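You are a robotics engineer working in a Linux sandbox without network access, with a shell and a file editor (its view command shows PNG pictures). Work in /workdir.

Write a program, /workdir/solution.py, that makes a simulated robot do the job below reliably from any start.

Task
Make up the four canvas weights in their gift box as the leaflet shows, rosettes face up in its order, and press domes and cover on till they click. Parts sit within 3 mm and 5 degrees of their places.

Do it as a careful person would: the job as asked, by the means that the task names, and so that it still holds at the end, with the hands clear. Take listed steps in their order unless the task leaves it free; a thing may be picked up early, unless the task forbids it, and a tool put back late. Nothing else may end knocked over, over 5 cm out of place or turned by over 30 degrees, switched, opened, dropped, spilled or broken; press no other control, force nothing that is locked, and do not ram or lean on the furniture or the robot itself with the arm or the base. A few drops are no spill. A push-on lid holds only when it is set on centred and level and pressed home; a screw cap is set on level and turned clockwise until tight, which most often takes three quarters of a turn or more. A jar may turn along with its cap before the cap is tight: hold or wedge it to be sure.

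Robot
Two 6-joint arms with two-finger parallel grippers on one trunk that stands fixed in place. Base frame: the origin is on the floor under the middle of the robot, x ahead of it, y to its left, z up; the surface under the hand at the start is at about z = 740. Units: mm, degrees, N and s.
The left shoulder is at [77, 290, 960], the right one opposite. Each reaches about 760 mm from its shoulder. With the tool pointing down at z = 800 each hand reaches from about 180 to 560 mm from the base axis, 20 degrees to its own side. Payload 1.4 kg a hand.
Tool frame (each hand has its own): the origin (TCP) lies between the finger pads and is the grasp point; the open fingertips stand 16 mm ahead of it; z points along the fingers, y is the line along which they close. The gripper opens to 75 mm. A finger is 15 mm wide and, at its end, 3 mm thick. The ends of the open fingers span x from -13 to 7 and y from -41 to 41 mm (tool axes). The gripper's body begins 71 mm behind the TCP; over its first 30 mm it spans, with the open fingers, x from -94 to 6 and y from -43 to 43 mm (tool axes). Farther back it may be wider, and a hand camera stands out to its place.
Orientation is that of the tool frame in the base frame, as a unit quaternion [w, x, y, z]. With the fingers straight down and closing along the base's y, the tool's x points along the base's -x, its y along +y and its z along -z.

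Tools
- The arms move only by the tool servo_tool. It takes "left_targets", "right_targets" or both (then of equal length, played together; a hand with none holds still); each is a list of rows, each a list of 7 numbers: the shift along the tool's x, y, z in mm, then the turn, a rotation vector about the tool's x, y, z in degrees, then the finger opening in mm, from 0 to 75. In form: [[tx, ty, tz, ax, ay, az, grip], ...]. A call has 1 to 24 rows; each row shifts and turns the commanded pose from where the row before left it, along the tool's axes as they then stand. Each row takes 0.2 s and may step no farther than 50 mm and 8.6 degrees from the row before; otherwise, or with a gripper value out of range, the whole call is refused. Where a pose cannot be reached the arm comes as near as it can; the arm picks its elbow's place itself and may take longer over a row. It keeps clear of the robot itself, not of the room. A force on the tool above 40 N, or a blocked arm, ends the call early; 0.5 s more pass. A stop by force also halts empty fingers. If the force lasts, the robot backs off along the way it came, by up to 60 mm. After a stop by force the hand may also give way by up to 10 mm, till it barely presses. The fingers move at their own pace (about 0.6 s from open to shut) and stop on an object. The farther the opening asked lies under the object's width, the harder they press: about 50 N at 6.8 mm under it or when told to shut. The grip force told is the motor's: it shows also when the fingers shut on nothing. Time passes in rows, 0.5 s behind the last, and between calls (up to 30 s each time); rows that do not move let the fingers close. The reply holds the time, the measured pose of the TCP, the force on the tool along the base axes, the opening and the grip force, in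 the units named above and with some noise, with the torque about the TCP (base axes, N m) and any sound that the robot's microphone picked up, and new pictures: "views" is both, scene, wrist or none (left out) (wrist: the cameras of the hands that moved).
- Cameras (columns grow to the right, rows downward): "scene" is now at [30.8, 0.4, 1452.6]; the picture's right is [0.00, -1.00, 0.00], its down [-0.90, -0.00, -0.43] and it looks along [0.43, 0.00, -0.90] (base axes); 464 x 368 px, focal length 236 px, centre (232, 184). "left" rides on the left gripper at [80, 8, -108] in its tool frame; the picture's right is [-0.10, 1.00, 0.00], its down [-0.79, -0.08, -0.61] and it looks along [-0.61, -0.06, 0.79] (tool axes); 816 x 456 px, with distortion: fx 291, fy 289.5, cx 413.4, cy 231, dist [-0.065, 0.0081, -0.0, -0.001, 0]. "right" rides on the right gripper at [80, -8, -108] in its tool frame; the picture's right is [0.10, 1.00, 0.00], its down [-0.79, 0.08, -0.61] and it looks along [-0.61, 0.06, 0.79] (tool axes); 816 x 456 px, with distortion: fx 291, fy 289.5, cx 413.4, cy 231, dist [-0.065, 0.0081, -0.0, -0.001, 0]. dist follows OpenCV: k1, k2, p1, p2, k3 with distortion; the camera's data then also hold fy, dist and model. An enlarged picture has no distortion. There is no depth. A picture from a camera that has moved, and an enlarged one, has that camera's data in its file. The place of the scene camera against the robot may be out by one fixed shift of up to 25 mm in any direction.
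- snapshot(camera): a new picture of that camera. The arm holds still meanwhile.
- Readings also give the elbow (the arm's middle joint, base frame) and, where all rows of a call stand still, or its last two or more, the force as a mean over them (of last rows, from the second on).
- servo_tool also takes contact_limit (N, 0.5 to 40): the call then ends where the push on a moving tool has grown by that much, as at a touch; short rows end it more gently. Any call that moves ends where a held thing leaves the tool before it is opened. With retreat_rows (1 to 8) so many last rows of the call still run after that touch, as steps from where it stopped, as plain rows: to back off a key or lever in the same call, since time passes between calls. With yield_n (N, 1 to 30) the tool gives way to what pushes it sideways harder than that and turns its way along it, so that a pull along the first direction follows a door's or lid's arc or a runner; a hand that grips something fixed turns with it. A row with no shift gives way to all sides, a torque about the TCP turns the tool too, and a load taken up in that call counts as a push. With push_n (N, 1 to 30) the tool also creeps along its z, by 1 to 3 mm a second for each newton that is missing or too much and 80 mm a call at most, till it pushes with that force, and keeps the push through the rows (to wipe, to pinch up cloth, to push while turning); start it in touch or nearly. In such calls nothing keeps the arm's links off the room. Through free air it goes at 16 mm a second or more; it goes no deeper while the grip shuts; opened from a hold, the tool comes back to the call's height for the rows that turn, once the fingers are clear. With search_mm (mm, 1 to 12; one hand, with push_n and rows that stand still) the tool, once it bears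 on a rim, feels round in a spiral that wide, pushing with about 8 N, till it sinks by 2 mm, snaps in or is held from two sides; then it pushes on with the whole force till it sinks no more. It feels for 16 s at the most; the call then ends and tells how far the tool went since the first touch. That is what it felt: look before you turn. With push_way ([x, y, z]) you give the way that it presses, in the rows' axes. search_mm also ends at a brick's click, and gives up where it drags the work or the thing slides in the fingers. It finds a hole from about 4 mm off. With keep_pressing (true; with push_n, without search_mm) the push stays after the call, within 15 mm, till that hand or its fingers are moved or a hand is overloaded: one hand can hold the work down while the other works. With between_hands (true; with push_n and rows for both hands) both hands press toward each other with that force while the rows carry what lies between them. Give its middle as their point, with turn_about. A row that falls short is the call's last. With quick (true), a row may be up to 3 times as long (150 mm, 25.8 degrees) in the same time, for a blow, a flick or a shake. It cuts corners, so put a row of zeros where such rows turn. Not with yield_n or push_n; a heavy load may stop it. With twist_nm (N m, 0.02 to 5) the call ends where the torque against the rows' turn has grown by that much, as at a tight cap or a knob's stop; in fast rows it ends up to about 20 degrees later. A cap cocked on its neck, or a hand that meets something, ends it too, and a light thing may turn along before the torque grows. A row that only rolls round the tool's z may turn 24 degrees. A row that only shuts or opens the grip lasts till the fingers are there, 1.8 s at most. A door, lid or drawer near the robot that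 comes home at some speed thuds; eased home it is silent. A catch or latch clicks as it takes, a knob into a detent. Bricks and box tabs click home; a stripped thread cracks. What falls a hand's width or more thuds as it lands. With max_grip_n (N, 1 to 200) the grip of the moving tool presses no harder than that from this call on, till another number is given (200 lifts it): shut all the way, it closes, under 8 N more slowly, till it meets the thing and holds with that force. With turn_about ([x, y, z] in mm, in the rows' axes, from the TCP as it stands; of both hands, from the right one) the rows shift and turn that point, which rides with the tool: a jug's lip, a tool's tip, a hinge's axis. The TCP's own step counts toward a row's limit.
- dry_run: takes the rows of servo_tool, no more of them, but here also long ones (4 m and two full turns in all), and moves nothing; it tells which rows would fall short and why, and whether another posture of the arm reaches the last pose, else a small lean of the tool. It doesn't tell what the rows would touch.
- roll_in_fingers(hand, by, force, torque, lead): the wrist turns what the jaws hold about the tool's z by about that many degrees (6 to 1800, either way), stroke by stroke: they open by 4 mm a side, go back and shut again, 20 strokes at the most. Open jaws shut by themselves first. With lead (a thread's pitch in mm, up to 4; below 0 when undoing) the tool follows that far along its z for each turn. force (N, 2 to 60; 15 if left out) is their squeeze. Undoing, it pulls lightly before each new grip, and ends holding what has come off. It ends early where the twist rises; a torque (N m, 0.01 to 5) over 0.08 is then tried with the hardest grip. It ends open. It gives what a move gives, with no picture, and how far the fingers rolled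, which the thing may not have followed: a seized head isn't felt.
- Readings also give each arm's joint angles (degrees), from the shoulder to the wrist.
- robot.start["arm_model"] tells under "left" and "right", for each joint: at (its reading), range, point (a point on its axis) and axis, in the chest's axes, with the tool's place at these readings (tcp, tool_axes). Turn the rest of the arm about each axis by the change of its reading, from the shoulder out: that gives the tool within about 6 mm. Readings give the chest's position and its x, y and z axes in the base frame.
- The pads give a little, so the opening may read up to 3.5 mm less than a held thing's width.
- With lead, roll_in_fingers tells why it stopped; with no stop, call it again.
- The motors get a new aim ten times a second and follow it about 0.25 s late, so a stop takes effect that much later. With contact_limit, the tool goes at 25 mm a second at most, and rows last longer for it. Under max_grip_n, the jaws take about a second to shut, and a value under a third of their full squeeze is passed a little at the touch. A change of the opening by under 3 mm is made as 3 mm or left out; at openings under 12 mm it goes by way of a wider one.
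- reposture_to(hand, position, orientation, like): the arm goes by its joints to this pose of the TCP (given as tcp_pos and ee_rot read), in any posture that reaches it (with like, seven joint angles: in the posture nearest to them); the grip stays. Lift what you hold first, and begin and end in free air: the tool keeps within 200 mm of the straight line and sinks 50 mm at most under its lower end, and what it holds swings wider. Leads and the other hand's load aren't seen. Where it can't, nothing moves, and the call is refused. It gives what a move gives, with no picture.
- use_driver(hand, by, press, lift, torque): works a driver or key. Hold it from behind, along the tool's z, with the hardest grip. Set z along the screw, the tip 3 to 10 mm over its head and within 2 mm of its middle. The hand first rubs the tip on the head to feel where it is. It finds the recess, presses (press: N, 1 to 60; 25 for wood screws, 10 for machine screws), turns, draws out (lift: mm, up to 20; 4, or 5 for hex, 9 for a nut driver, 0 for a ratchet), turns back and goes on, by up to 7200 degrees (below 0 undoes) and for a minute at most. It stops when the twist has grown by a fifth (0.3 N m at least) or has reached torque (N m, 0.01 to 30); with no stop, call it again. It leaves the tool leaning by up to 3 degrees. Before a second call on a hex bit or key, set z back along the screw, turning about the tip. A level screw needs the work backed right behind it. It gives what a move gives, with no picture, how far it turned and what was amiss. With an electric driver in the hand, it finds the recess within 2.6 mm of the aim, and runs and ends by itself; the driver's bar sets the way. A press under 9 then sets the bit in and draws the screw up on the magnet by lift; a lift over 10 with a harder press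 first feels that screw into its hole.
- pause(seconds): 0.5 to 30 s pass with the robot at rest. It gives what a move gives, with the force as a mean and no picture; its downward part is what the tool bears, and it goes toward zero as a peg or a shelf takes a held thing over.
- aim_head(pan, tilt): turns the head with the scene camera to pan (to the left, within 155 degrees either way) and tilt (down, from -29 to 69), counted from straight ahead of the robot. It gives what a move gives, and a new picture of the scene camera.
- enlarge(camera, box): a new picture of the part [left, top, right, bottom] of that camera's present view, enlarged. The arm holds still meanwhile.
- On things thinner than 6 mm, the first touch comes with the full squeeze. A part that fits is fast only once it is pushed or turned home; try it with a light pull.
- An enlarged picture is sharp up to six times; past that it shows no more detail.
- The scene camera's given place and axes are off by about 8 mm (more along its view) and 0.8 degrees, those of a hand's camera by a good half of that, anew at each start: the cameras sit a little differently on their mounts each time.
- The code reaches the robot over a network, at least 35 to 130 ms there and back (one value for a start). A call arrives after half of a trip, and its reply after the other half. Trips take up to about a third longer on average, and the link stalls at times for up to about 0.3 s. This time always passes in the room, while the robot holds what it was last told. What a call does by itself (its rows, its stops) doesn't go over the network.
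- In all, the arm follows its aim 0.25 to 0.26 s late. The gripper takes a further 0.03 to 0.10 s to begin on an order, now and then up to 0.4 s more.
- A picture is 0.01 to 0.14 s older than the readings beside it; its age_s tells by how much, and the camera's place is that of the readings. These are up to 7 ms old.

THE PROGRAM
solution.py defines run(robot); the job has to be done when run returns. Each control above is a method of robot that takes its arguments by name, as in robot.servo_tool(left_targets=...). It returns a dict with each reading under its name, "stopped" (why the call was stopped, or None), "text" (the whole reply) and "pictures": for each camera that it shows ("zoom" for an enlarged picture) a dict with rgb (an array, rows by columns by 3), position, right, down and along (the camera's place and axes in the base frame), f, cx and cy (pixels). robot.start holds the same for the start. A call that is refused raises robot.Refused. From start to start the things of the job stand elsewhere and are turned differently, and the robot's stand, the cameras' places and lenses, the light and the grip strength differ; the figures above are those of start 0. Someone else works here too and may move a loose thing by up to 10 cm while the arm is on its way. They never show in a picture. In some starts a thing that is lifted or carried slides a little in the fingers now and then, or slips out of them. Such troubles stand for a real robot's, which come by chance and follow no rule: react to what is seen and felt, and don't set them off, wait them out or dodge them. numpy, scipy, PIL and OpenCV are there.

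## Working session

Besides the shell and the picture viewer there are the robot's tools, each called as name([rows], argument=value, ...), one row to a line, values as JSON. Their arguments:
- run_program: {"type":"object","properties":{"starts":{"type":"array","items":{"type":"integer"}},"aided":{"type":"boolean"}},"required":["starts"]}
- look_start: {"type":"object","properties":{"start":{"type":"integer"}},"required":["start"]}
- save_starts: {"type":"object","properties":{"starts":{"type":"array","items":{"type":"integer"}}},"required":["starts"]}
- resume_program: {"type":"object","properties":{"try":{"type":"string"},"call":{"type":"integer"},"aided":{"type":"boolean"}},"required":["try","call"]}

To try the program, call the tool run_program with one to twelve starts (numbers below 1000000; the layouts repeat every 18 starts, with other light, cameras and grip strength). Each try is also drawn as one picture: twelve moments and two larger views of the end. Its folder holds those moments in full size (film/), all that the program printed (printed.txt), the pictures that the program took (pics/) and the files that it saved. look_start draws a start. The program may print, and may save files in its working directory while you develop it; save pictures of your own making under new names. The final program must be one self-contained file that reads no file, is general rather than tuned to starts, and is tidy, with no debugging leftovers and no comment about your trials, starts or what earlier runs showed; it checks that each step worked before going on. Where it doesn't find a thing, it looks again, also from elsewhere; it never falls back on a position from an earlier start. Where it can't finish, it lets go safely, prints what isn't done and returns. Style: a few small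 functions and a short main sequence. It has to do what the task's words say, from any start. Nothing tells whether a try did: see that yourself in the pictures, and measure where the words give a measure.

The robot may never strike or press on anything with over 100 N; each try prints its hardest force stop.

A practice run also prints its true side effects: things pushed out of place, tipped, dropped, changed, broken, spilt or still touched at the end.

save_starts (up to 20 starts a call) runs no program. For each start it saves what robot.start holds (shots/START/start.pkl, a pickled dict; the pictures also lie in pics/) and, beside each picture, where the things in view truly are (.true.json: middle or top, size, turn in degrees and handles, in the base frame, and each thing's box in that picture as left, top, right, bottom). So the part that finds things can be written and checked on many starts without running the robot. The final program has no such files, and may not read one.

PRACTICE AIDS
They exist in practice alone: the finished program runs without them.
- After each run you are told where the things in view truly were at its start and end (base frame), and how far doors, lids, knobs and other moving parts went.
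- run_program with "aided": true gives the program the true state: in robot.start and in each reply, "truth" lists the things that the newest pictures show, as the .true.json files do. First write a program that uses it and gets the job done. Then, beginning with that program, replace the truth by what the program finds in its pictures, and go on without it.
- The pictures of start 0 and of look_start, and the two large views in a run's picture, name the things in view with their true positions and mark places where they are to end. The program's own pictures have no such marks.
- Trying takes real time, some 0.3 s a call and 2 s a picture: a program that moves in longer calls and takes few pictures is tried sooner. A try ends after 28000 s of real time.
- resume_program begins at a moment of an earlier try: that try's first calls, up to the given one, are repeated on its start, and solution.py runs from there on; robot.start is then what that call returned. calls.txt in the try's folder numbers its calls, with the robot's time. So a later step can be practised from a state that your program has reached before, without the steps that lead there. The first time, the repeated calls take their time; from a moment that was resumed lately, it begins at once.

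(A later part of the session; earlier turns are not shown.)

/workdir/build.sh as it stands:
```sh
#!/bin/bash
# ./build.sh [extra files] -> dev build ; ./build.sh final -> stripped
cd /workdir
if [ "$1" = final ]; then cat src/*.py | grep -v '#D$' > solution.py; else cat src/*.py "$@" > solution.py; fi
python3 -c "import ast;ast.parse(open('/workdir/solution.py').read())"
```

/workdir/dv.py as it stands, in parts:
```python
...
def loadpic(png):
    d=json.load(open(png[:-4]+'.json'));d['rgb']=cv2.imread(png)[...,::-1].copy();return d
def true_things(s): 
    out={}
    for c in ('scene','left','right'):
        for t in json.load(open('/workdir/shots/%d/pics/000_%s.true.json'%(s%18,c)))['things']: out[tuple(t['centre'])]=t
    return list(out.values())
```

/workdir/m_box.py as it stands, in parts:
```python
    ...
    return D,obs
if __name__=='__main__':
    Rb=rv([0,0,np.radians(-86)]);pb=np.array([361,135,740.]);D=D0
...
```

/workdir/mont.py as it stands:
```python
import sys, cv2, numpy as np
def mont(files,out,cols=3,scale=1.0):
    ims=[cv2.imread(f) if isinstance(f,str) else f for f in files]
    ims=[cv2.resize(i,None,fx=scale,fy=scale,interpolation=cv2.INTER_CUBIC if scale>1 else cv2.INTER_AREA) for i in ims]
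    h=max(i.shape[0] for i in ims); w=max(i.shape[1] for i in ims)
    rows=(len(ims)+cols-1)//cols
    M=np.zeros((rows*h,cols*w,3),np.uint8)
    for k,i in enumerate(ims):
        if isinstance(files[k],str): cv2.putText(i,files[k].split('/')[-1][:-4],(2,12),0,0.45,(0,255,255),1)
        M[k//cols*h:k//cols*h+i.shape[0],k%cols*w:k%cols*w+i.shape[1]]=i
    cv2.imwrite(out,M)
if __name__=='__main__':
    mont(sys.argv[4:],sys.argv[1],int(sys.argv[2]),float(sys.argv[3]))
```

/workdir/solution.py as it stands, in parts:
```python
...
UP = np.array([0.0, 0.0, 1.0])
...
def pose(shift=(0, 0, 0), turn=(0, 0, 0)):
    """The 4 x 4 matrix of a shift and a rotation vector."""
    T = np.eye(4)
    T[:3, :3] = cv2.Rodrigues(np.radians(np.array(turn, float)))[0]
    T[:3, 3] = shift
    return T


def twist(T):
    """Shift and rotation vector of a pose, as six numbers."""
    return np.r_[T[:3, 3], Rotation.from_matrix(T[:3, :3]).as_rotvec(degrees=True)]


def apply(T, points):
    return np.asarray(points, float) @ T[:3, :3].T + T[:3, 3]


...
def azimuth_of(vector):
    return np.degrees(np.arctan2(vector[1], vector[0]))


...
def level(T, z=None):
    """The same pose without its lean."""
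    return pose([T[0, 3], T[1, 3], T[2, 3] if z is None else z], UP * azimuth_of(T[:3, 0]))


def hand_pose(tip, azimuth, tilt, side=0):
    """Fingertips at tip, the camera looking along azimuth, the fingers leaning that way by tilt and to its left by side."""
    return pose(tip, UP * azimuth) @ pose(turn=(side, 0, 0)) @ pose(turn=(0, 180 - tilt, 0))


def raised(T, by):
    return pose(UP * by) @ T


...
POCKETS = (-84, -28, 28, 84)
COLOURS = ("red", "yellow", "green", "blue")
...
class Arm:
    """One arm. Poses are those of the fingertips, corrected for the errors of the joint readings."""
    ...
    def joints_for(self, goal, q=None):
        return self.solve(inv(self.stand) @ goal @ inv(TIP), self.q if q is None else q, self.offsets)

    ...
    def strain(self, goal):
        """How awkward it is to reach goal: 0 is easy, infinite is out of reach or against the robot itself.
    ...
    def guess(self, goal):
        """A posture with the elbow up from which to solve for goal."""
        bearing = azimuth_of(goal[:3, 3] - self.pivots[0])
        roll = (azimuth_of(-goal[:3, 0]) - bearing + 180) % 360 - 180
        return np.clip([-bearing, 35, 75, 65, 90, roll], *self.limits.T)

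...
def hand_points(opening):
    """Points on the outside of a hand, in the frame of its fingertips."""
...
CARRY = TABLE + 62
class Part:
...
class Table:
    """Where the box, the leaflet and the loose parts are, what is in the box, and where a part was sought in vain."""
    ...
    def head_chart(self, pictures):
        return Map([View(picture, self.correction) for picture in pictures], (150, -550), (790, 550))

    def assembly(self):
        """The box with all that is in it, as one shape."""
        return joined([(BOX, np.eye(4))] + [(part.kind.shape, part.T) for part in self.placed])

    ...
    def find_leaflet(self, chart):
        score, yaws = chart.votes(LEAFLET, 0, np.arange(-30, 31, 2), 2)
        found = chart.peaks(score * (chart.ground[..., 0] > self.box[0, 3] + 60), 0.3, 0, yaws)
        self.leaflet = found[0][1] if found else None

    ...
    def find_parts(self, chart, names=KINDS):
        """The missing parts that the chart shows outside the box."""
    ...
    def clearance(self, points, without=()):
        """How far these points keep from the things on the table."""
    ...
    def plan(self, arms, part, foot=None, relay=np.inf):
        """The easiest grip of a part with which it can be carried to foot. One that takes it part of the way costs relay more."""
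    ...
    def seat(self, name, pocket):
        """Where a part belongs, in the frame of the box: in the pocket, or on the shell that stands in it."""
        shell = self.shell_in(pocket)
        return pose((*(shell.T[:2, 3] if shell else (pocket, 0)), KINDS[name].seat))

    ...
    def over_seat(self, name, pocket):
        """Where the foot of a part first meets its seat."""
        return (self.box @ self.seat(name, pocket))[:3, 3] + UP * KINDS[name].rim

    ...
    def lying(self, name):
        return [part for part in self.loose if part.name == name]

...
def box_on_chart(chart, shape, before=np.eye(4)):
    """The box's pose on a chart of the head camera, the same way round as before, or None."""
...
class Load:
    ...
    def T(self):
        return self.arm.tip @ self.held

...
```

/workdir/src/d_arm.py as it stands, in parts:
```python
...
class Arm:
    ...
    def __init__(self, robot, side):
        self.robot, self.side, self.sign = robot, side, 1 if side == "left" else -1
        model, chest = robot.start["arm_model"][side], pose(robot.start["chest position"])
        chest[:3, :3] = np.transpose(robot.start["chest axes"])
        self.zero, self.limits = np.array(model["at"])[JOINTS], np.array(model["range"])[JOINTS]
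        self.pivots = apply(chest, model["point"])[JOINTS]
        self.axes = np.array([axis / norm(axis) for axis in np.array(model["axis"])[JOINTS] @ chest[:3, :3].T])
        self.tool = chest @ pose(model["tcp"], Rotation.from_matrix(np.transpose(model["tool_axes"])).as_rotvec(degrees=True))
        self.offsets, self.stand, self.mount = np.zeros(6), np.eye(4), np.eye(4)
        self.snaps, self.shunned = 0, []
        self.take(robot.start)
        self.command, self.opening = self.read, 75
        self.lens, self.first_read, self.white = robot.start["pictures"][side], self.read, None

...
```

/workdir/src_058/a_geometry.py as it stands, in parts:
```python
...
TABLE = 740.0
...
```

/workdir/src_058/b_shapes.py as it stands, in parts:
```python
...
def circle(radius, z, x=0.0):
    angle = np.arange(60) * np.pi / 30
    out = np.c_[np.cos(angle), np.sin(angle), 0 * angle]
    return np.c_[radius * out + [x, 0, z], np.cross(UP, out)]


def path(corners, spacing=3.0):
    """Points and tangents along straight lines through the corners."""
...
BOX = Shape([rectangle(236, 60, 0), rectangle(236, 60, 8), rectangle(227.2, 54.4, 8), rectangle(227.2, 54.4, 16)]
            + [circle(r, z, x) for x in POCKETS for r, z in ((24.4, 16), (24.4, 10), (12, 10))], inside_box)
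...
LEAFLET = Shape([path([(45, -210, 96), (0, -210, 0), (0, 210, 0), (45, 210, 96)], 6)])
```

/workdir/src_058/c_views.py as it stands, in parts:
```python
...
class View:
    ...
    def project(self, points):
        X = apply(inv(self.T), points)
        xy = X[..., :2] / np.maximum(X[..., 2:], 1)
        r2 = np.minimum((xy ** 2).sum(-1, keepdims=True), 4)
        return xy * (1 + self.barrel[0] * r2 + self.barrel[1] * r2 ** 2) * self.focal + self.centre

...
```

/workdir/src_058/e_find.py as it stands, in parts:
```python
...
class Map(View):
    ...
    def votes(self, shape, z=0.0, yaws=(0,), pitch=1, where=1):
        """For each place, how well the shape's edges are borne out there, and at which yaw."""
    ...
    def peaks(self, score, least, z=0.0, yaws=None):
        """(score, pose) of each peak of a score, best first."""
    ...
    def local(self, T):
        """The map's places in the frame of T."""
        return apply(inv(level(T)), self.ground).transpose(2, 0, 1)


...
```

View /tmp/m.jpg

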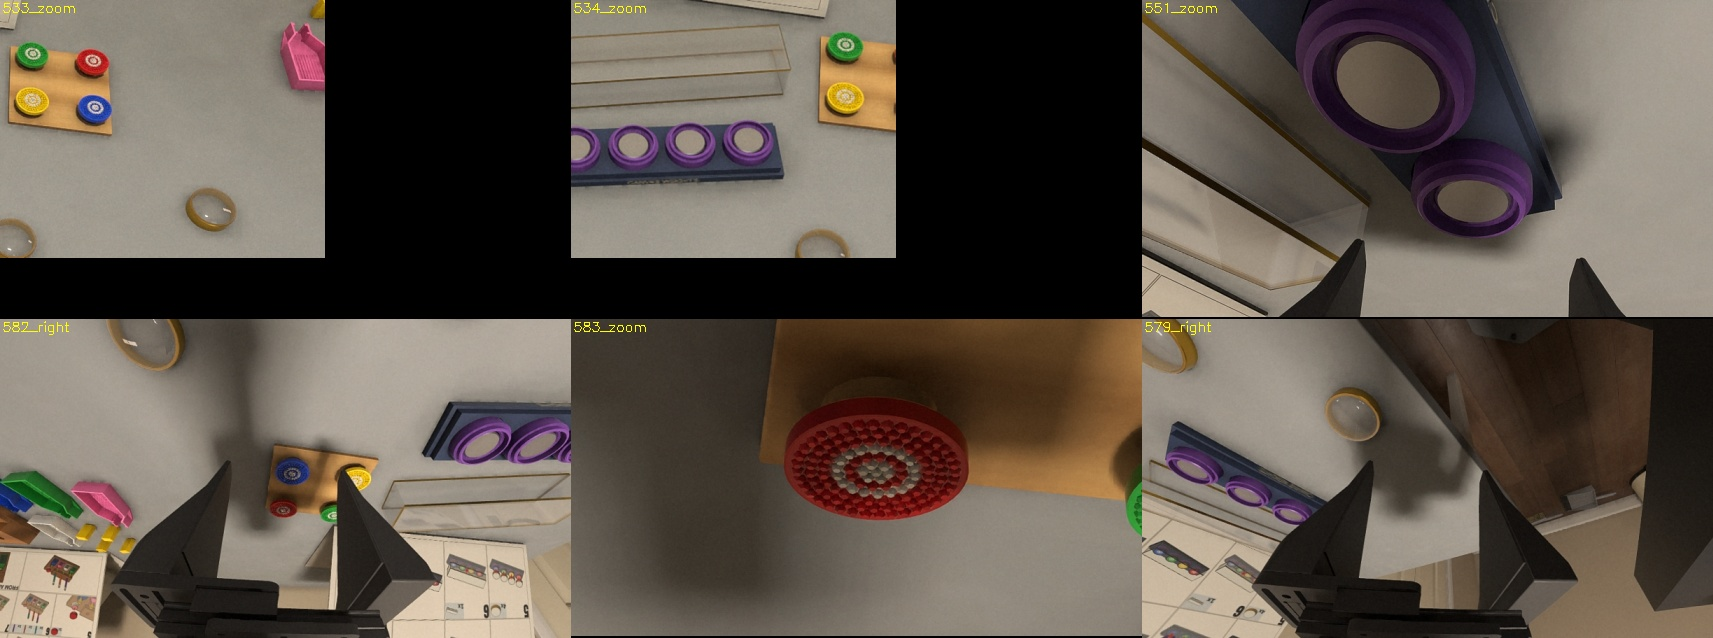

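```bash
cd /workdir; cat dv.py | head -30; cat x_cfg.py; ./build.sh xdev.py; cp solution.py tmp/dev_now.py; cat > m_109.py <<'E'
from dv import *
import json
class R: start=pickle.load(open('shots/1/start.pkl','rb'))
arms=[Arm(R,'left'),Arm(R,'right')]
def load(f):
    d=json.load(open(f+'.json')); d['rgb']=cv2.imread(f+'.png')[...,::-1]; return d
ps=[load(f'runs/064_start109/pics/{i}_zoom') for i in range(529,537)]
tb=Table(None); tb.correction=np.eye(4)
tb.placed=[]
tb.box=pose((533,-84,740),UP*92)
for n in('shell','slug'):
    for p in POCKETS: tb.placed.append(Part(n,tb.seat(n,p)))
seen=box_on_chart(tb.head_chart(ps),tb.assembly(),tb.box); print('seen',twist(seen))
tb.correction=level(tb.box)@inv(level(seen))
ch=tb.head_chart(ps); tb.find_leaflet(ch); print('leaflet',twist(tb.leaflet))
tb.loose=tb.find_parts(ch)
for p in tb.loose: print(p.name,twist(p.T))
a=arms[1]
for name in COLOURS:
  p=tb.lying(name)[0]
  print(name,tb.plan(arms,p,tb.over_seat(name,84),relay=15)[::2])
  for tilt in (20,28,35,41,47):
    row=[]
    for roll in (-30,-15,0,15,30):
        g=hand_pose(p.T[:3,3]+UP*p.kind.grip,azimuth_of(p.T[:3,3]-a.pivots[0])+roll,tilt)
        q,miss=a.joints_for(g,a.guess(g))
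        row.append('gap%5.1f s%4.1f s^%4.1f q2=%3.0f'%(tb.clearance(apply(g,hand_points(55)),[p]),a.strain(g),a.strain(raised(g,CARRY+5-g[2,3])),q[2]))
    print('  ',tilt,' | '.join(row))
print(a.limits)
E
python3 m_109.py
```

```text
import glob,json,pickle,sys,time
exec(''.join(open(f).read() for f in sorted(glob.glob('/workdir/src/*.py')))+open('/workdir/xdev.py').read())
from mont import mont
def loadpic(png):
    d=json.load(open(png[:-4]+'.json'));d['rgb']=cv2.imread(png)[...,::-1].copy();return d
def true_things(s): 
    out={}
    for c in ('scene','left','right'):
        for t in json.load(open('/workdir/shots/%d/pics/000_%s.true.json'%(s%18,c)))['things']: out[tuple(t['centre'])]=t
    return list(out.values())
START=85
seen [542.8 -67.1 773.8  -0.3  -0.7  92.8]
leaflet [ 640. -124.  740.    0.    0.    4.]
red [ 652. -354.  754.    0.    0.    0.]
yellow [ 594. -273.  754.    0.    0.    0.]
blue [ 582. -342.  754.    0.    0.    0.]
dome [352. -91. 740.   0.   0.   0.]
dome [ 418. -227.  740.    0.    0.    0.]
dome [ 366. -349.  740.    0.    0.    0.]
dome [ 453. -442.  740.    0.    0.    0.]
red (np.float64(5.515099179526034), 41)
   20 gap-22.1 s inf s^ inf q2=  2 | gap-25.1 s inf s^ inf q2= 32 | gap-18.6 s inf s^ inf q2= 33 | gap -5.8 s inf s^ inf q2= 33 | gap -6.6 s inf s^ inf q2=  2
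   28 gap-20.3 s 3.9 s^ inf q2= 36 | gap-12.0 s 2.5 s^ 3.6 q2= 44 | gap -4.2 s 2.0 s^ 3.0 q2= 46 | gap  3.4 s 2.5 s^ 3.6 q2= 44 | gap 10.6 s 3.9 s^ inf q2= 36
   35 gap-17.2 s 0.8 s^ 1.4 q2= 57 | gap-11.0 s 0.1 s^ 0.2 q2= 63 | gap -3.7 s 0.0 s^ 0.0 q2= 65 | gap  3.9 s 0.1 s^ 0.2 q2= 63 | gap 11.1 s 0.8 s^ 1.4 q2= 57
   41 gap-16.8 s 0.3 s^ 0.3 q2= 68 | gap-10.6 s 0.1 s^ 0.1 q2= 75 | gap -3.2 s 0.0 s^ 0.0 q2= 77 | gap  4.4 s 0.1 s^ 0.1 q2= 75 | gap 11.6 s 0.3 s^ 0.3 q2= 68
   47 gap-16.4 s 0.3 s^ 0.3 q2= 77 | gap-10.1 s 0.1 s^ 0.1 q2= 84 | gap -2.7 s 0.0 s^ 0.0 q2= 86 | gap  4.9 s 0.1 s^ 0.1 q2= 84 | gap 12.1 s 0.3 s^ 0.3 q2= 77
yellow (np.float64(3.0939458168716003), 28)
   20 gap 18.9 s 0.6 s^ 1.4 q2= 58 | gap 20.0 s 0.1 s^ 0.8 q2= 61 | gap 19.0 s 0.0 s^ 0.5 q2= 62 | gap 19.0 s 0.1 s^ 0.8 q2= 61 | gap 22.1 s 0.6 s^ 1.4 q2= 58
   28 gap 19.5 s 0.3 s^ 0.3 q2= 74 | gap 20.0 s 0.1 s^ 0.1 q2= 77 | gap 16.4 s 0.0 s^ 0.0 q2= 79 | gap 16.2 s 0.1 s^ 0.1 q2= 77 | gap 20.6 s 0.3 s^ 0.3 q2= 74
   35 gap 20.1 s 0.3 s^ 0.3 q2= 84 | gap 20.0 s 0.1 s^ 0.1 q2= 89 | gap 16.3 s 0.0 s^ 0.0 q2= 90 | gap 15.5 s 0.1 s^ 0.1 q2= 89 | gap 19.4 s 0.3 s^ 0.3 q2= 84
   41 gap 20.8 s 0.3 s^ 0.3 q2= 92 | gap 20.0 s 0.1 s^ 0.1 q2= 97 | gap 16.3 s 0.0 s^ 0.0 q2= 99 | gap 15.0 s 0.1 s^ 0.1 q2= 97 | gap 18.6 s 0.3 s^ 0.3 q2= 92
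   47 gap 11.3 s 0.3 s^ 0.3 q2= 99 | gap 15.0 s 0.1 s^ 0.1 q2=104 | gap 14.8 s 0.0 s^ 0.0 q2=106 | gap 14.6 s 0.1 s^ 0.1 q2=104 | gap 15.5 s 0.3 s^ 0.3 q2= 99Traceback (most recent call last):
  File "/workdir/m_109.py", line 20, in <module>
    p=tb.lying(name)[0]
      ~~~~~~~~~~~~~~^^^
IndexError: list index out of range
```

run_program(starts=[109])

```text
start 109: the program ran to its end; ended at 1841 s after 1000 calls; force stops 0; side effects: none; picture: runs/065_start109/film.png
truly, at the start (base frame, mm): gift box base middle [536.0, -84.0, 748.0], turned -88.0 degrees; weight shell middle [557.0, 154.0, 750.0], turned 49.0 degrees; steel slug middle [658.0, 101.0, 746.0], turned -34.0 degrees; rosette disc middle [651.0, -354.0, 757.0], turned -99.0 degrees; weight shell middle [401.0, 164.0, 750.0], turned -78.0 degrees; steel slug middle [671.0, 189.0, 746.0], turned -20.0 degrees; rosette disc middle [594.0, -273.0, 757.0], turned -99.0 degrees; weight shell middle [473.0, 163.0, 750.0], turned -90.0 degrees; steel slug middle [358.0, 84.0, 746.0], turned -113.0 degrees; rosette disc middle [663.0, -285.0, 757.0], turned -99.0 degrees; weight shell middle [393.0, 13.0, 750.0], turned -68.0 degrees; steel slug middle [436.0, 102.0, 746.0], turned -95.0 degrees; rosette disc middle [582.0, -342.0, 757.0], turned -99.0 degrees; gold-rimmed dome middle [353.0, -91.0, 749.0], turned 27.0 degrees; gold-rimmed dome middle [368.0, -351.0, 749.0], turned -161.0 degrees; gold-rimmed dome middle [420.0, -227.0, 749.0], turned -160.0 degrees
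truly, at the end (base frame, mm): gift box base middle [528.0, -69.0, 748.0], turned -89.0 degrees; weight shell middle [529.0, -96.0, 760.0], turned 9.0 degrees; steel slug middle [527.0, -41.0, 760.0], turned -65.0 degrees; rosette disc middle [651.0, -354.0, 757.0], turned -99.0 degrees; weight shell middle [527.0, -41.0, 760.0], turned -78.0 degrees; steel slug middle [527.0, 15.0, 760.0], turned -60.0 degrees; rosette disc middle [594.0, -273.0, 757.0], turned -99.0 degrees; weight shell middle [527.0, 15.0, 760.0], turned -108.0 degrees; steel slug middle [530.0, -153.0, 760.0], turned -123.0 degrees; rosette disc middle [663.0, -285.0, 757.0], turned -99.0 degrees; weight shell middle [529.0, -153.0, 760.0], turned -139.0 degrees; steel slug middle [529.0, -96.0, 760.0], turned -89.0 degrees; rosette disc middle [582.0, -342.0, 757.0], turned -99.0 degrees; gold-rimmed dome middle [353.0, -91.0, 749.0], turned 27.0 degrees; gold-rimmed dome middle [368.0, -351.0, 749.0], turned -161.0 degrees; gold-rimmed dome middle [420.0, -227.0, 749.0], turned -160.0 degrees
Not done: discs, domes, cover (no red part is in sight).
```

```bash
cd /workdir; grep -n -i -E "leaflet|trouble|reach|map" runs/065_start109/log.txt | cut -c1-260 | head -30; cat > m_109b.py <<'E'
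from dv import *
ims=[]
for run,first,true in (('064_start109',60,(536,-84,92)),('064_start109',529,(533,-84,92)),('061_start91',59,(536,-84,92))):
    ps=[loadpic(f'runs/{run}/pics/{i:03d}_zoom.png') for i in range(first,first+8)]
    tb=Table(None); tb.correction=np.eye(4); tb.box=pose((*true[:2],740),UP*true[2])
    seen=box_on_chart(tb.head_chart(ps),BOX,tb.box); tb.correction=level(tb.box)@inv(level(seen))
    ch=tb.head_chart(ps)
    score,yaws=ch.votes(LEAFLET,0,np.arange(-30,31,2),2)
    found=ch.peaks(score*(ch.ground[...,0]>tb.box[0,3]+60),0.2,0,yaws)
    print(run,first,[(round(float(s),2),twist(T)[[0,1,5]]) for s,T in found])
    im=ch.image.clip(0,255).astype(np.uint8)[...,::-1].copy()
    for u in ch.project(apply(found[0][1],LEAFLET.points)): cv2.circle(im,(int(u[0]),int(u[1])),2,(0,0,255),-1)
    ims.append(cv2.resize(np.rot90(im).copy(),None,fx=.8,fy=.8,interpolation=cv2.INTER_AREA))
mont(ims,'/tmp/m.jpg',2,1.0)
E
python3 m_109b.py
```

```text
4:8| head=0.97 by=[-0.0 -0.4 -0.3] map re648,-350 ye594,-271 bl583,-340 sh470,164 sh554,156 sh390,12 sh397,163 do350,-92 do418,-227 do368,-350 do457,-442 sl354,82 sl431,101 sl668,192 sl655,
31:34| crept=1.19 loc=[-13.6 -0.8 -0.9] z=-0.94 sup=0.22 looks=1.00 TROUBLE the slug part is not where it was
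32:34| BOX=[-1.3 1.3 -0.1] head=0.71 by=[-1.2 -2.1 1.1] map re648,-350 ye594,-271 bl583,-340 do350,-92 do418,-227 do368,-350 do457,-442 sl354,82 sl431,101 sl611,217 sl655,104
66:66| TROUBLE the red part is out of reach
67:66| BOX=[-1.3 1.2 0.8] head=0.69 by=[-1.1 -1.8 0.9] map re648,-350 ye594,-271 bl583,-340 do350,-92 do418,-227 do368,-350 do457,-442
69:66| TROUBLE the red part is out of reach
70:66| BOX=[-1.3 1.2 0.8] head=0.69 by=[-1.1 -1.7 0.9] map ye594,-271 bl583,-340 do350,-92 do418,-227 do368,-350 do457,-442
72:67| BOX=[-0.8 -2.1 0.8] head=0.73 by=[2.1 -0.8 0.6] map ye594,-271 bl583,-340 do350,-92 do418,-227 do368,-350 do457,-442
79:68| TROUBLE the red part is out of reach
80:68| BOX=[-0.8 -2.0 0.9] head=0.72 by=[2.0 -1.1 0.7] map ye594,-271 bl583,-340 do350,-92 do418,-227 do368,-350 do457,-442
82:69| BOX=[-1.3 -1.2 0.9] head=0.73 by=[1.3 -1.4 0.9] map ye594,-271 bl583,-340 do350,-92 do418,-227 do368,-350 do457,-442
89:70| TROUBLE the red part is out of reach
90:70| BOX=[-1.3 -1.2 0.8] head=0.74 by=[1.2 -1.4 0.9] map ye595,-271 bl583,-340 do350,-92 do418,-227 do368,-350 do457,-442
92:71| BOX=[-1.1 -1.8 0.7] head=0.73 by=[1.7 -1.3 0.8] map ye594,-271 bl583,-340 do350,-92 do418,-227 do368,-350 do457,-442
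99:72| TROUBLE the red part is out of reach
100:72| BOX=[-1.1 -1.8 0.7] head=0.73 by=[1.7 -1.4 0.7] map ye594,-271 bl583,-340 do350,-92 do418,-227 do368,-350 do457,-442
102:73| BOX=[-1.0 -2.1 1.1] head=0.74 by=[2.1 -1.2 0.7] map ye594,-271 bl583,-340 do350,-92 do418,-227 do368,-350 do457,-442
109:74| TROUBLE the red part is out of reach
110:74| BOX=[-1.0 -2.2 1.1] head=0.75 by=[2.1 -1.2 0.7] map ye594,-271 bl583,-340 do350,-92 do418,-227 do368,-350 do457,-442
112:75| BOX=[-1.7 -0.6 1.0] head=0.74 by=[0.6 -1.9 1.0] map ye594,-271 bl583,-340 do350,-92 do418,-227 do368,-350 do457,-442
118:75| TROUBLE no red part is in sight
119:75| BOX=[-1.7 -0.6 1.0] head=0.74 by=[0.6 -1.9 1.0] map ye595,-271 bl583,-340 do350,-92 do418,-227 do368,-350 do457,-442
121:76| BOX=[-1.1 -1.4 0.7] head=0.75 by=[1.4 -1.2 0.7] map ye594,-271 bl583,-340 do350,-92 do418,-227 do368,-350 do457,-442
127:76| TROUBLE no red part is in sight
128:76| BOX=[-1.1 -1.4 0.7] head=0.74 by=[1.4 -1.0 0.6] map ye594,-271 bl583,-340 do350,-92 do418,-227 do368,-350 do457,-442
130:77| BOX=[-1.7 -1.0 1.0] head=0.73 by=[1.0 -1.9 0.8] map ye594,-271 bl583,-340 do350,-92 do418,-227 do368,-350 do457,-442
135:77| TROUBLE no red part is in sight
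136:77| BOX=[-1.7 -1.0 1.0] head=0.74 by=[1.0 -1.9 0.8] map ye594,-271 bl583,-340 do350,-92 do418,-227 do368,-350 do457,-442
138:78| BOX=[-0.8 -2.4 1.0] head=0.74 by=[2.3 -1.0 0.7] map ye594,-271 bl583,-340 do350,-92 do418,-227 do368,-350 do457,-442
143:78| TROUBLE no red part is in sight
064_start109 60 [(0.37, array([ 640., -128.,    4.])), (0.36, array([ 644., -188.,    4.])), (0.36, array([638., -92.,   4.])), (0.36, array([ 642., -158.,    4.])), (0.34, array([634., -44.,   4.])), (0.34, array([600., -36.,   4.])), (0.33, array([598.,  -6.,   4.])), (0.33, array([632., -16.,   4.]))]
064_start109 529 [(0.36, array([ 640., -124.,    4.])), (0.36, array([638., -92.,   4.])), (0.35, array([ 644., -190.,    4.])), (0.35, array([ 642., -158.,    4.])), (0.33, array([634., -44.,   4.])), (0.32, array([632., -16.,   4.])), (0.32, array([602., -42.,   4.])), (0.31, array([700., -66.,   4.]))]Traceback (most recent call last):
  File "/workdir/m_109b.py", line 4, in <module>
    ps=[loadpic(f'runs/{run}/pics/{i:03d}_zoom.png') for i in range(first,first+8)]
        ~~~~~~~^^^^^^^^^^^^^^^^^^^^^^^^^^^^^^^^^^^^^
  File "/workdir/dv.py", line 5, in loadpic
    d=json.load(open(png[:-4]+'.json'));d['rgb']=cv2.imread(png)[...,::-1].copy();return d
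                ~~~~^^^^^^^^^^^^^^^^^^
FileNotFoundError: [Errno 2] No such file or directory: 'runs/061_start91/pics/062_zoom.json'
```

View /tmp/m.jpg

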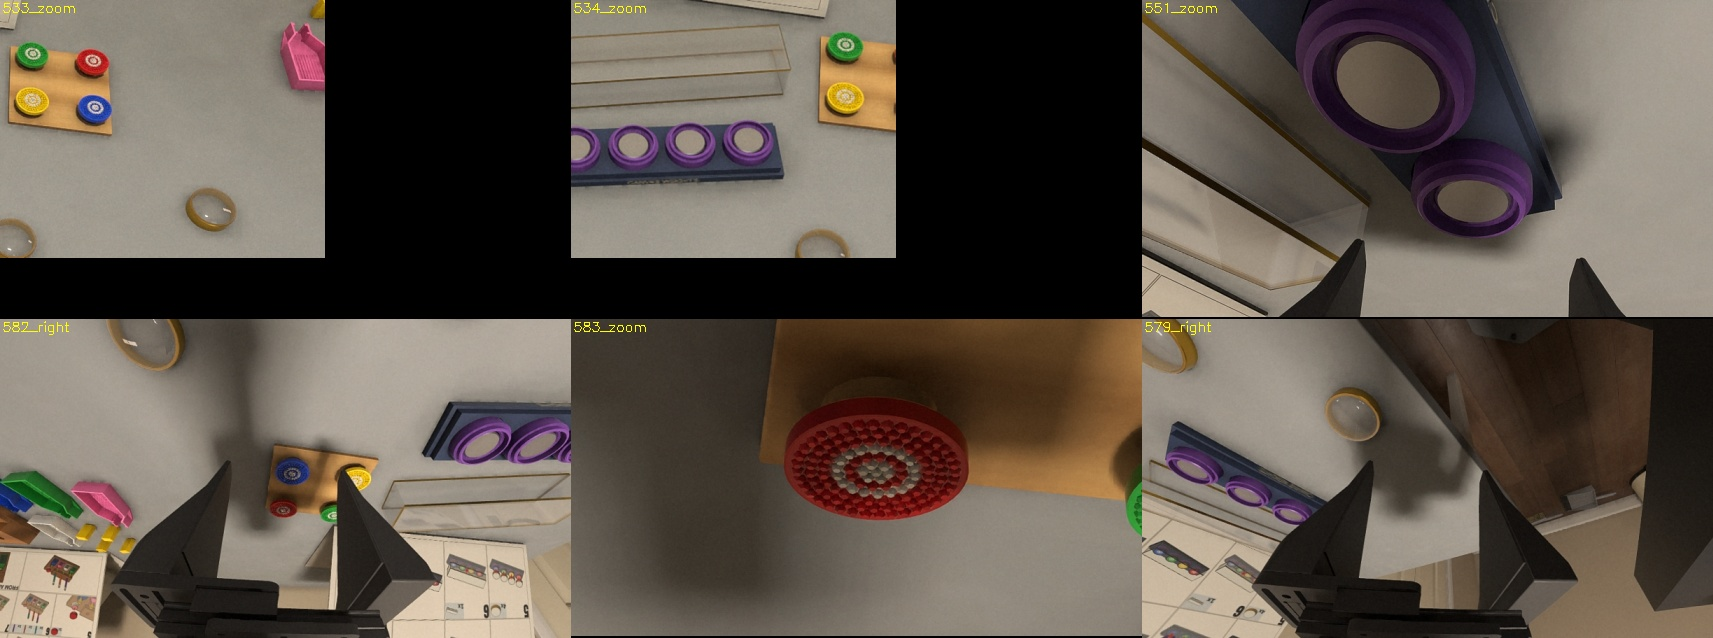

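```bash
cd /workdir; cat > m_leaf.py <<'E'
from dv import *
from multiprocessing import Pool
import os
def surveys(run):
    fs=sorted([f for f in glob.glob(f'runs/{run}/pics/*.png') if not f.split('/')[-1].startswith('000_')],key=lambda f:int(f.split('/')[-1].split('_')[0]))[:75]
    head=[('zoom' in f and json.load(open(f[:-3]+'json'))['position'][2]>1300) for f in fs]
    i=next(i for i in range(len(fs)) if all(head[i:i+8]))
    return [loadpic(f) for f in fs[i:i+8]]
def prep(run):
    s=int(run.split('start')[1]); ps=surveys(run)
    tb=Table(None); tb.correction=np.eye(4)
    t=[t for t in true_things(s) if 'box base' in t['name']][0]
    true=pose([*t['centre'][:2],TABLE],UP*t['yaw'])
    raw=tb.head_chart(ps); seen=box_on_chart(raw,BOX,true); tb.box=true
    tb.correction=level(true)@inv(level(seen))
    return tb,ps,raw,level(seen,TABLE)
def one(run):
    tb,ps,raw,seen=prep(run); ch=tb.head_chart(ps)
    score,yaws=ch.votes(LEAFLET,0,np.arange(-30,31,2),2)
    found=ch.peaks(score*(ch.ground[...,0]>tb.box[0,3]+60),0.2,0,yaws)
    im=ch.image.clip(0,255).astype(np.uint8)[...,::-1].copy()
    for u in ch.project(apply(found[0][1],LEAFLET.points)): cv2.circle(im,(int(u[0]),int(u[1])),4,(0,0,255) if found[0][0]>0.3 else (255,0,0),-1)
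    im=cv2.resize(np.rot90(im).copy(),None,fx=.36,fy=.36,interpolation=cv2.INTER_AREA); cv2.putText(im,run[9:]+' %.2f'%found[0][0],(4,220),0,.6,(0,255,255),2)
    return run,[(round(float(s),2),twist(T)[[0,1,5]].round().tolist()) for s,T in found[:3]],im
if __name__=='__main__':
    runs=['061_start%d'%s for s in range(89,101)]+['064_start%d'%s for s in range(101,113)]
    out=Pool(4).map(one,runs)
    for r,f,_ in out: print(r,f)
    mont([o[2] for o in out],'/tmp/leaf.jpg',4,1.0)
E
python3 m_leaf.py; python3 - <<'E'
import json
print([ (t['name'],t.get('centre'),t.get('size'),t.get('yaw')) for t in json.load(open('/workdir/shots/1/pics/000_scene.true.json'))['things'] if 'shell' not in t['name'] and 'slug' not in t['name']])
E
```

```text
061_start89 [(0.57, [698.0, 114.0, 4.0]), (0.51, [696.0, 142.0, 4.0]), (0.51, [700.0, 82.0, 4.0])]
061_start90 [(0.57, [602.0, 38.0, -4.0]), (0.5, [604.0, 66.0, -4.0]), (0.5, [600.0, 10.0, -4.0])]
061_start91 [(0.38, [760.0, -70.0, -10.0]), (0.37, [734.0, -212.0, -10.0]), (0.37, [750.0, -118.0, -10.0])]
061_start92 [(0.57, [660.0, -80.0, 0.0]), (0.52, [662.0, -48.0, 0.0]), (0.51, [660.0, -114.0, 0.0])]
061_start93 [(0.51, [694.0, 144.0, -16.0]), (0.47, [704.0, 178.0, -16.0]), (0.45, [686.0, 116.0, -16.0])]
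061_start94 [(0.55, [644.0, 128.0, 0.0]), (0.49, [644.0, 160.0, 0.0]), (0.48, [640.0, 100.0, 0.0])]
061_start95 [(0.6, [656.0, 52.0, 0.0]), (0.53, [657.0, 80.0, 0.0]), (0.53, [656.0, 20.0, 0.0])]
061_start96 [(0.6, [640.0, -64.0, 2.0]), (0.53, [642.0, -96.0, 2.0]), (0.52, [638.0, -34.0, 2.0])]
061_start97 [(0.59, [682.0, 28.0, 4.0]), (0.53, [680.0, 56.0, 4.0]), (0.52, [684.0, 0.0, 4.0])]
061_start98 [(0.6, [706.0, 150.0, -2.0]), (0.53, [707.0, 178.0, -2.0]), (0.53, [707.0, 122.0, -2.0])]
061_start99 [(0.61, [676.0, 40.0, -2.0]), (0.54, [677.0, 68.0, -2.0]), (0.53, [674.0, 10.0, -2.0])]
061_start100 [(0.6, [574.0, -86.0, 4.0]), (0.52, [576.0, -114.0, 4.0]), (0.52, [572.0, -56.0, 4.0])]
064_start101 [(0.61, [620.0, -92.0, 2.0]), (0.52, [618.0, -62.0, 2.0]), (0.52, [621.0, -120.0, 2.0])]
064_start102 [(0.6, [642.0, 14.0, 2.0]), (0.52, [644.0, -18.0, 2.0]), (0.52, [643.0, 42.0, 2.0])]
064_start103 [(0.58, [588.0, -34.0, -2.0]), (0.51, [590.0, -2.0, -2.0]), (0.5, [586.0, -74.0, -2.0])]
064_start104 [(0.6, [660.0, -76.0, 8.0]), (0.53, [666.0, -112.0, 8.0]), (0.52, [656.0, -46.0, 8.0])]
064_start105 [(0.62, [638.0, -74.0, -4.0]), (0.55, [636.0, -102.0, -4.0]), (0.54, [640.0, -42.0, -4.0])]
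064_start106 [(0.59, [604.0, 70.0, 6.0]), (0.54, [608.0, 42.0, 6.0]), (0.53, [602.0, 98.0, 6.0])]
064_start107 [(0.6, [704.0, 116.0, 4.0]), (0.55, [702.0, 144.0, 4.0]), (0.55, [706.0, 88.0, 4.0])]
064_start108 [(0.56, [602.0, 40.0, -4.0]), (0.51, [604.0, 72.0, -4.0]), (0.5, [600.0, 12.0, -4.0])]
064_start109 [(0.37, [640.0, -128.0, 4.0]), (0.36, [638.0, -92.0, 4.0]), (0.36, [644.0, -188.0, 4.0])]
064_start110 [(0.57, [664.0, -84.0, 0.0]), (0.52, [665.0, -112.0, 0.0]), (0.52, [664.0, -52.0, 0.0])]
064_start111 [(0.55, [694.0, 144.0, -16.0]), (0.5, [704.0, 178.0, -16.0]), (0.49, [686.0, 116.0, -16.0])]
064_start112 [(0.57, [642.0, 132.0, -2.0]), (0.51, [643.0, 104.0, -2.0]), (0.5, [644.0, 162.0, -2.0])]
[('gift box base', [536.0, -84.0, 748.0], [236.0, 60.0, 16.0], -88.0), ('rosette disc', [651.0, -354.0, 757.0], [37.0, 37.0, 6.0], -99.0), ('rosette disc', [594.0, -273.0, 757.0], [37.0, 37.0, 6.0], -99.0), ('rosette disc', [663.0, -285.0, 757.0], [37.0, 37.0, 6.0], -99.0), ('rosette disc', [582.0, -342.0, 757.0], [37.0, 37.0, 6.0], -99.0), ('gold-rimmed dome', [353.0, -91.0, 749.0], [48.0, 48.0, 19.0], 27.0), ('gold-rimmed dome', [368.0, -351.0, 749.0], [48.0, 48.0, 19.0], -161.0), ('gold-rimmed dome', [420.0, -227.0, 749.0], [48.0, 48.0, 19.0], -160.0)]
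```

View /tmp/leaf.jpg

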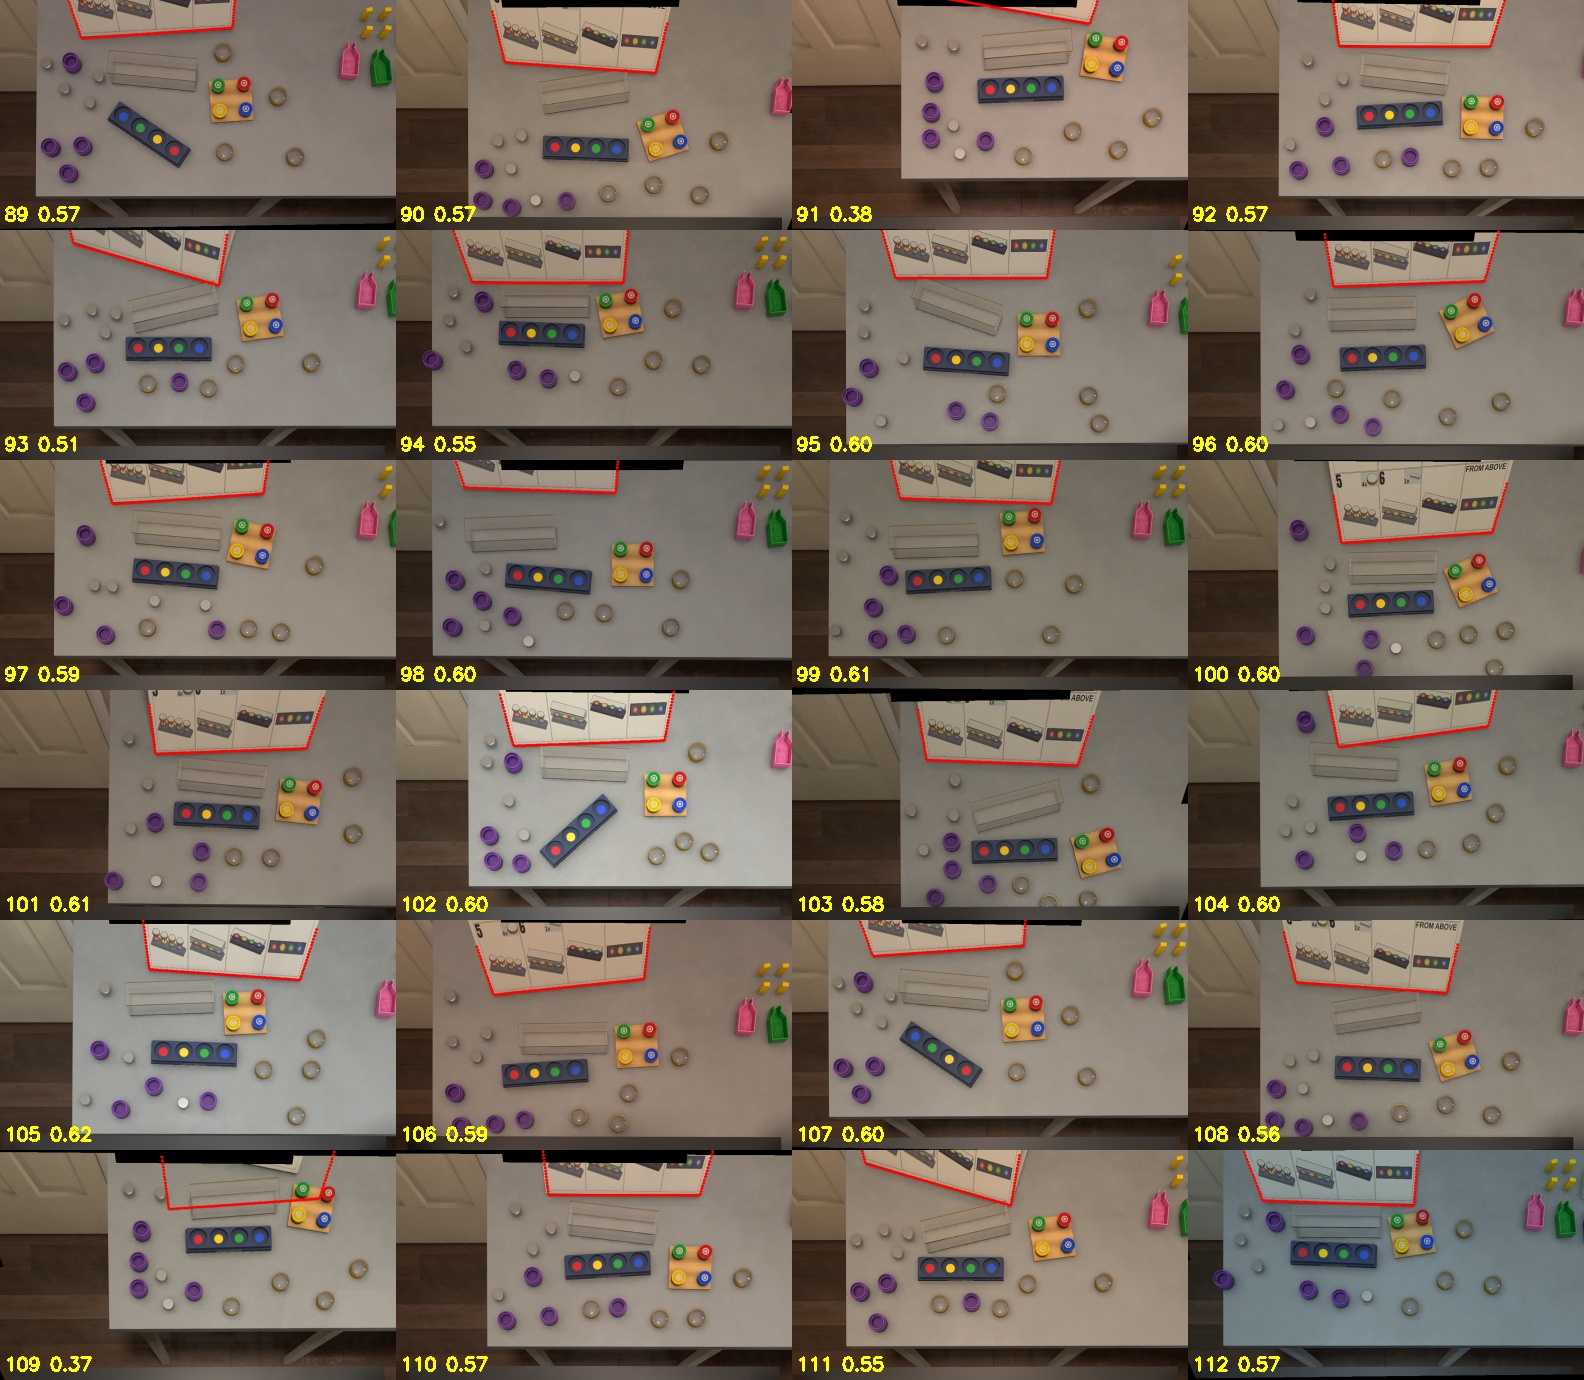

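```bash
cd /workdir; cat > m_leaf2.py <<'E'
from m_leaf import *
def best(ch,x0):
    score,yaws=ch.votes(LEAFLET,0,np.arange(-30,31,2),2)
    score=score*(ch.ground[...,0]>x0+60)
    s,T=ch.peaks(score,0.05,0,yaws)[0]
    x,y,_=ch.local(T)
    return float(s),twist(T)[[0,1,5]].round(),float((score*(x<-25)).max())
def two(run):
    try:
        tb,ps,raw,seen=prep(run)
        return run,best(tb.head_chart(ps),tb.box[0,3]),best(raw,seen[0,3])
    except Exception as e: return None
runs={}
for r in sorted(os.listdir('runs')):
    if 'start' in r and int(r[:3])>=30 and os.path.exists(f'runs/{r}/pics') and len(os.listdir(f'runs/{r}/pics'))>200: runs[r.split('start')[1]]=r
out=[o for o in Pool(4).map(two,list(runs.values())) if o]
print(len(out))
for lay in range(18):
    rows=[o for o in out if int(o[0].split('start')[1])%18==lay]
    print(lay,' '.join('%s:%.2f/%.2f(x%d,front %.2f)'%(o[0].split('start')[1],o[1][0],o[2][0],o[1][1][0],o[1][2]) for o in rows))
E
time python3 m_leaf2.py
```

```text
76
0 36:0.57/0.53(x600,front 0.31) 54:0.58/0.55(x600,front 0.32) 90:0.57/0.56(x602,front 0.33) 108:0.56/0.55(x602,front 0.32)
1 19:0.44/0.38(x750,front 0.37) 37:0.39/0.38(x760,front 0.37) 55:0.47/0.41(x748,front 0.37) 73:0.48/0.51(x762,front 0.37) 91:0.38/0.38(x760,front 0.35) 109:0.36/0.38(x640,front 0.34)
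2 56:0.59/0.58(x660,front 0.35) 74:0.58/0.62(x660,front 0.35) 92:0.57/0.63(x660,front 0.35) 110:0.57/0.58(x664,front 0.35)
3 57:0.57/0.54(x692,front 0.36) 75:0.57/0.53(x692,front 0.36) 93:0.51/0.51(x694,front 0.37) 111:0.55/0.53(x694,front 0.37)
4 58:0.58/0.63(x642,front 0.40) 76:0.60/0.58(x644,front 0.41) 94:0.55/0.56(x644,front 0.40) 112:0.57/0.61(x642,front 0.40)
5 41:0.58/0.60(x658,front 0.32) 59:0.59/0.62(x658,front 0.33) 77:0.55/0.56(x656,front 0.31) 95:0.60/0.56(x656,front 0.33)
6 42:0.57/0.59(x642,front 0.33) 60:0.60/0.59(x636,front 0.34) 78:0.61/0.55(x640,front 0.34) 96:0.60/0.56(x640,front 0.33)
7 43:0.57/0.59(x684,front 0.34) 61:0.56/0.60(x680,front 0.34) 79:0.57/0.61(x682,front 0.33) 97:0.59/0.54(x682,front 0.34)
8 44:0.60/0.61(x700,front 0.32) 62:0.63/0.60(x700,front 0.33) 80:0.61/0.58(x702,front 0.34) 98:0.60/0.60(x706,front 0.37)
9 45:0.62/0.61(x674,front 0.45) 63:0.62/0.58(x678,front 0.45) 81:0.59/0.58(x676,front 0.45) 99:0.61/0.56(x676,front 0.45)
10 46:0.60/0.60(x574,front 0.37) 64:0.59/0.60(x572,front 0.35) 82:0.60/0.60(x572,front 0.34) 100:0.60/0.58(x574,front 0.34)
11 47:0.60/0.56(x618,front 0.39) 65:0.61/0.51(x620,front 0.42) 83:0.62/0.60(x620,front 0.42) 101:0.61/0.61(x620,front 0.43)
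12 30:0.59/0.59(x640,front 0.42) 48:0.60/0.59(x640,front 0.41) 66:0.58/0.61(x640,front 0.41) 84:0.59/0.58(x640,front 0.41) 102:0.60/0.56(x642,front 0.37)
13 49:0.57/0.59(x584,front 0.41) 67:0.56/0.54(x584,front 0.44) 85:0.57/0.57(x586,front 0.43) 103:0.58/0.54(x588,front 0.42)
14 50:0.57/0.59(x660,front 0.33) 68:0.57/0.58(x660,front 0.33) 86:0.57/0.58(x662,front 0.35) 104:0.60/0.55(x660,front 0.34)
15 15:0.60/0.58(x638,front 0.37) 51:0.60/0.61(x636,front 0.39) 69:0.61/0.61(x638,front 0.38) 87:0.62/0.60(x640,front 0.39) 105:0.62/0.61(x638,front 0.39)
16 52:0.57/0.56(x606,front 0.32) 70:0.60/0.59(x606,front 0.33) 88:0.59/0.52(x604,front 0.35) 106:0.59/0.59(x604,front 0.34)
17 53:0.57/0.56(x702,front 0.38) 71:0.59/0.56(x694,front 0.19) 89:0.57/0.62(x698,front 0.38) 107:0.60/0.60(x704,front 0.37)
real	8m0.852s
user	15m19.239s
sys	0m9.868s
```

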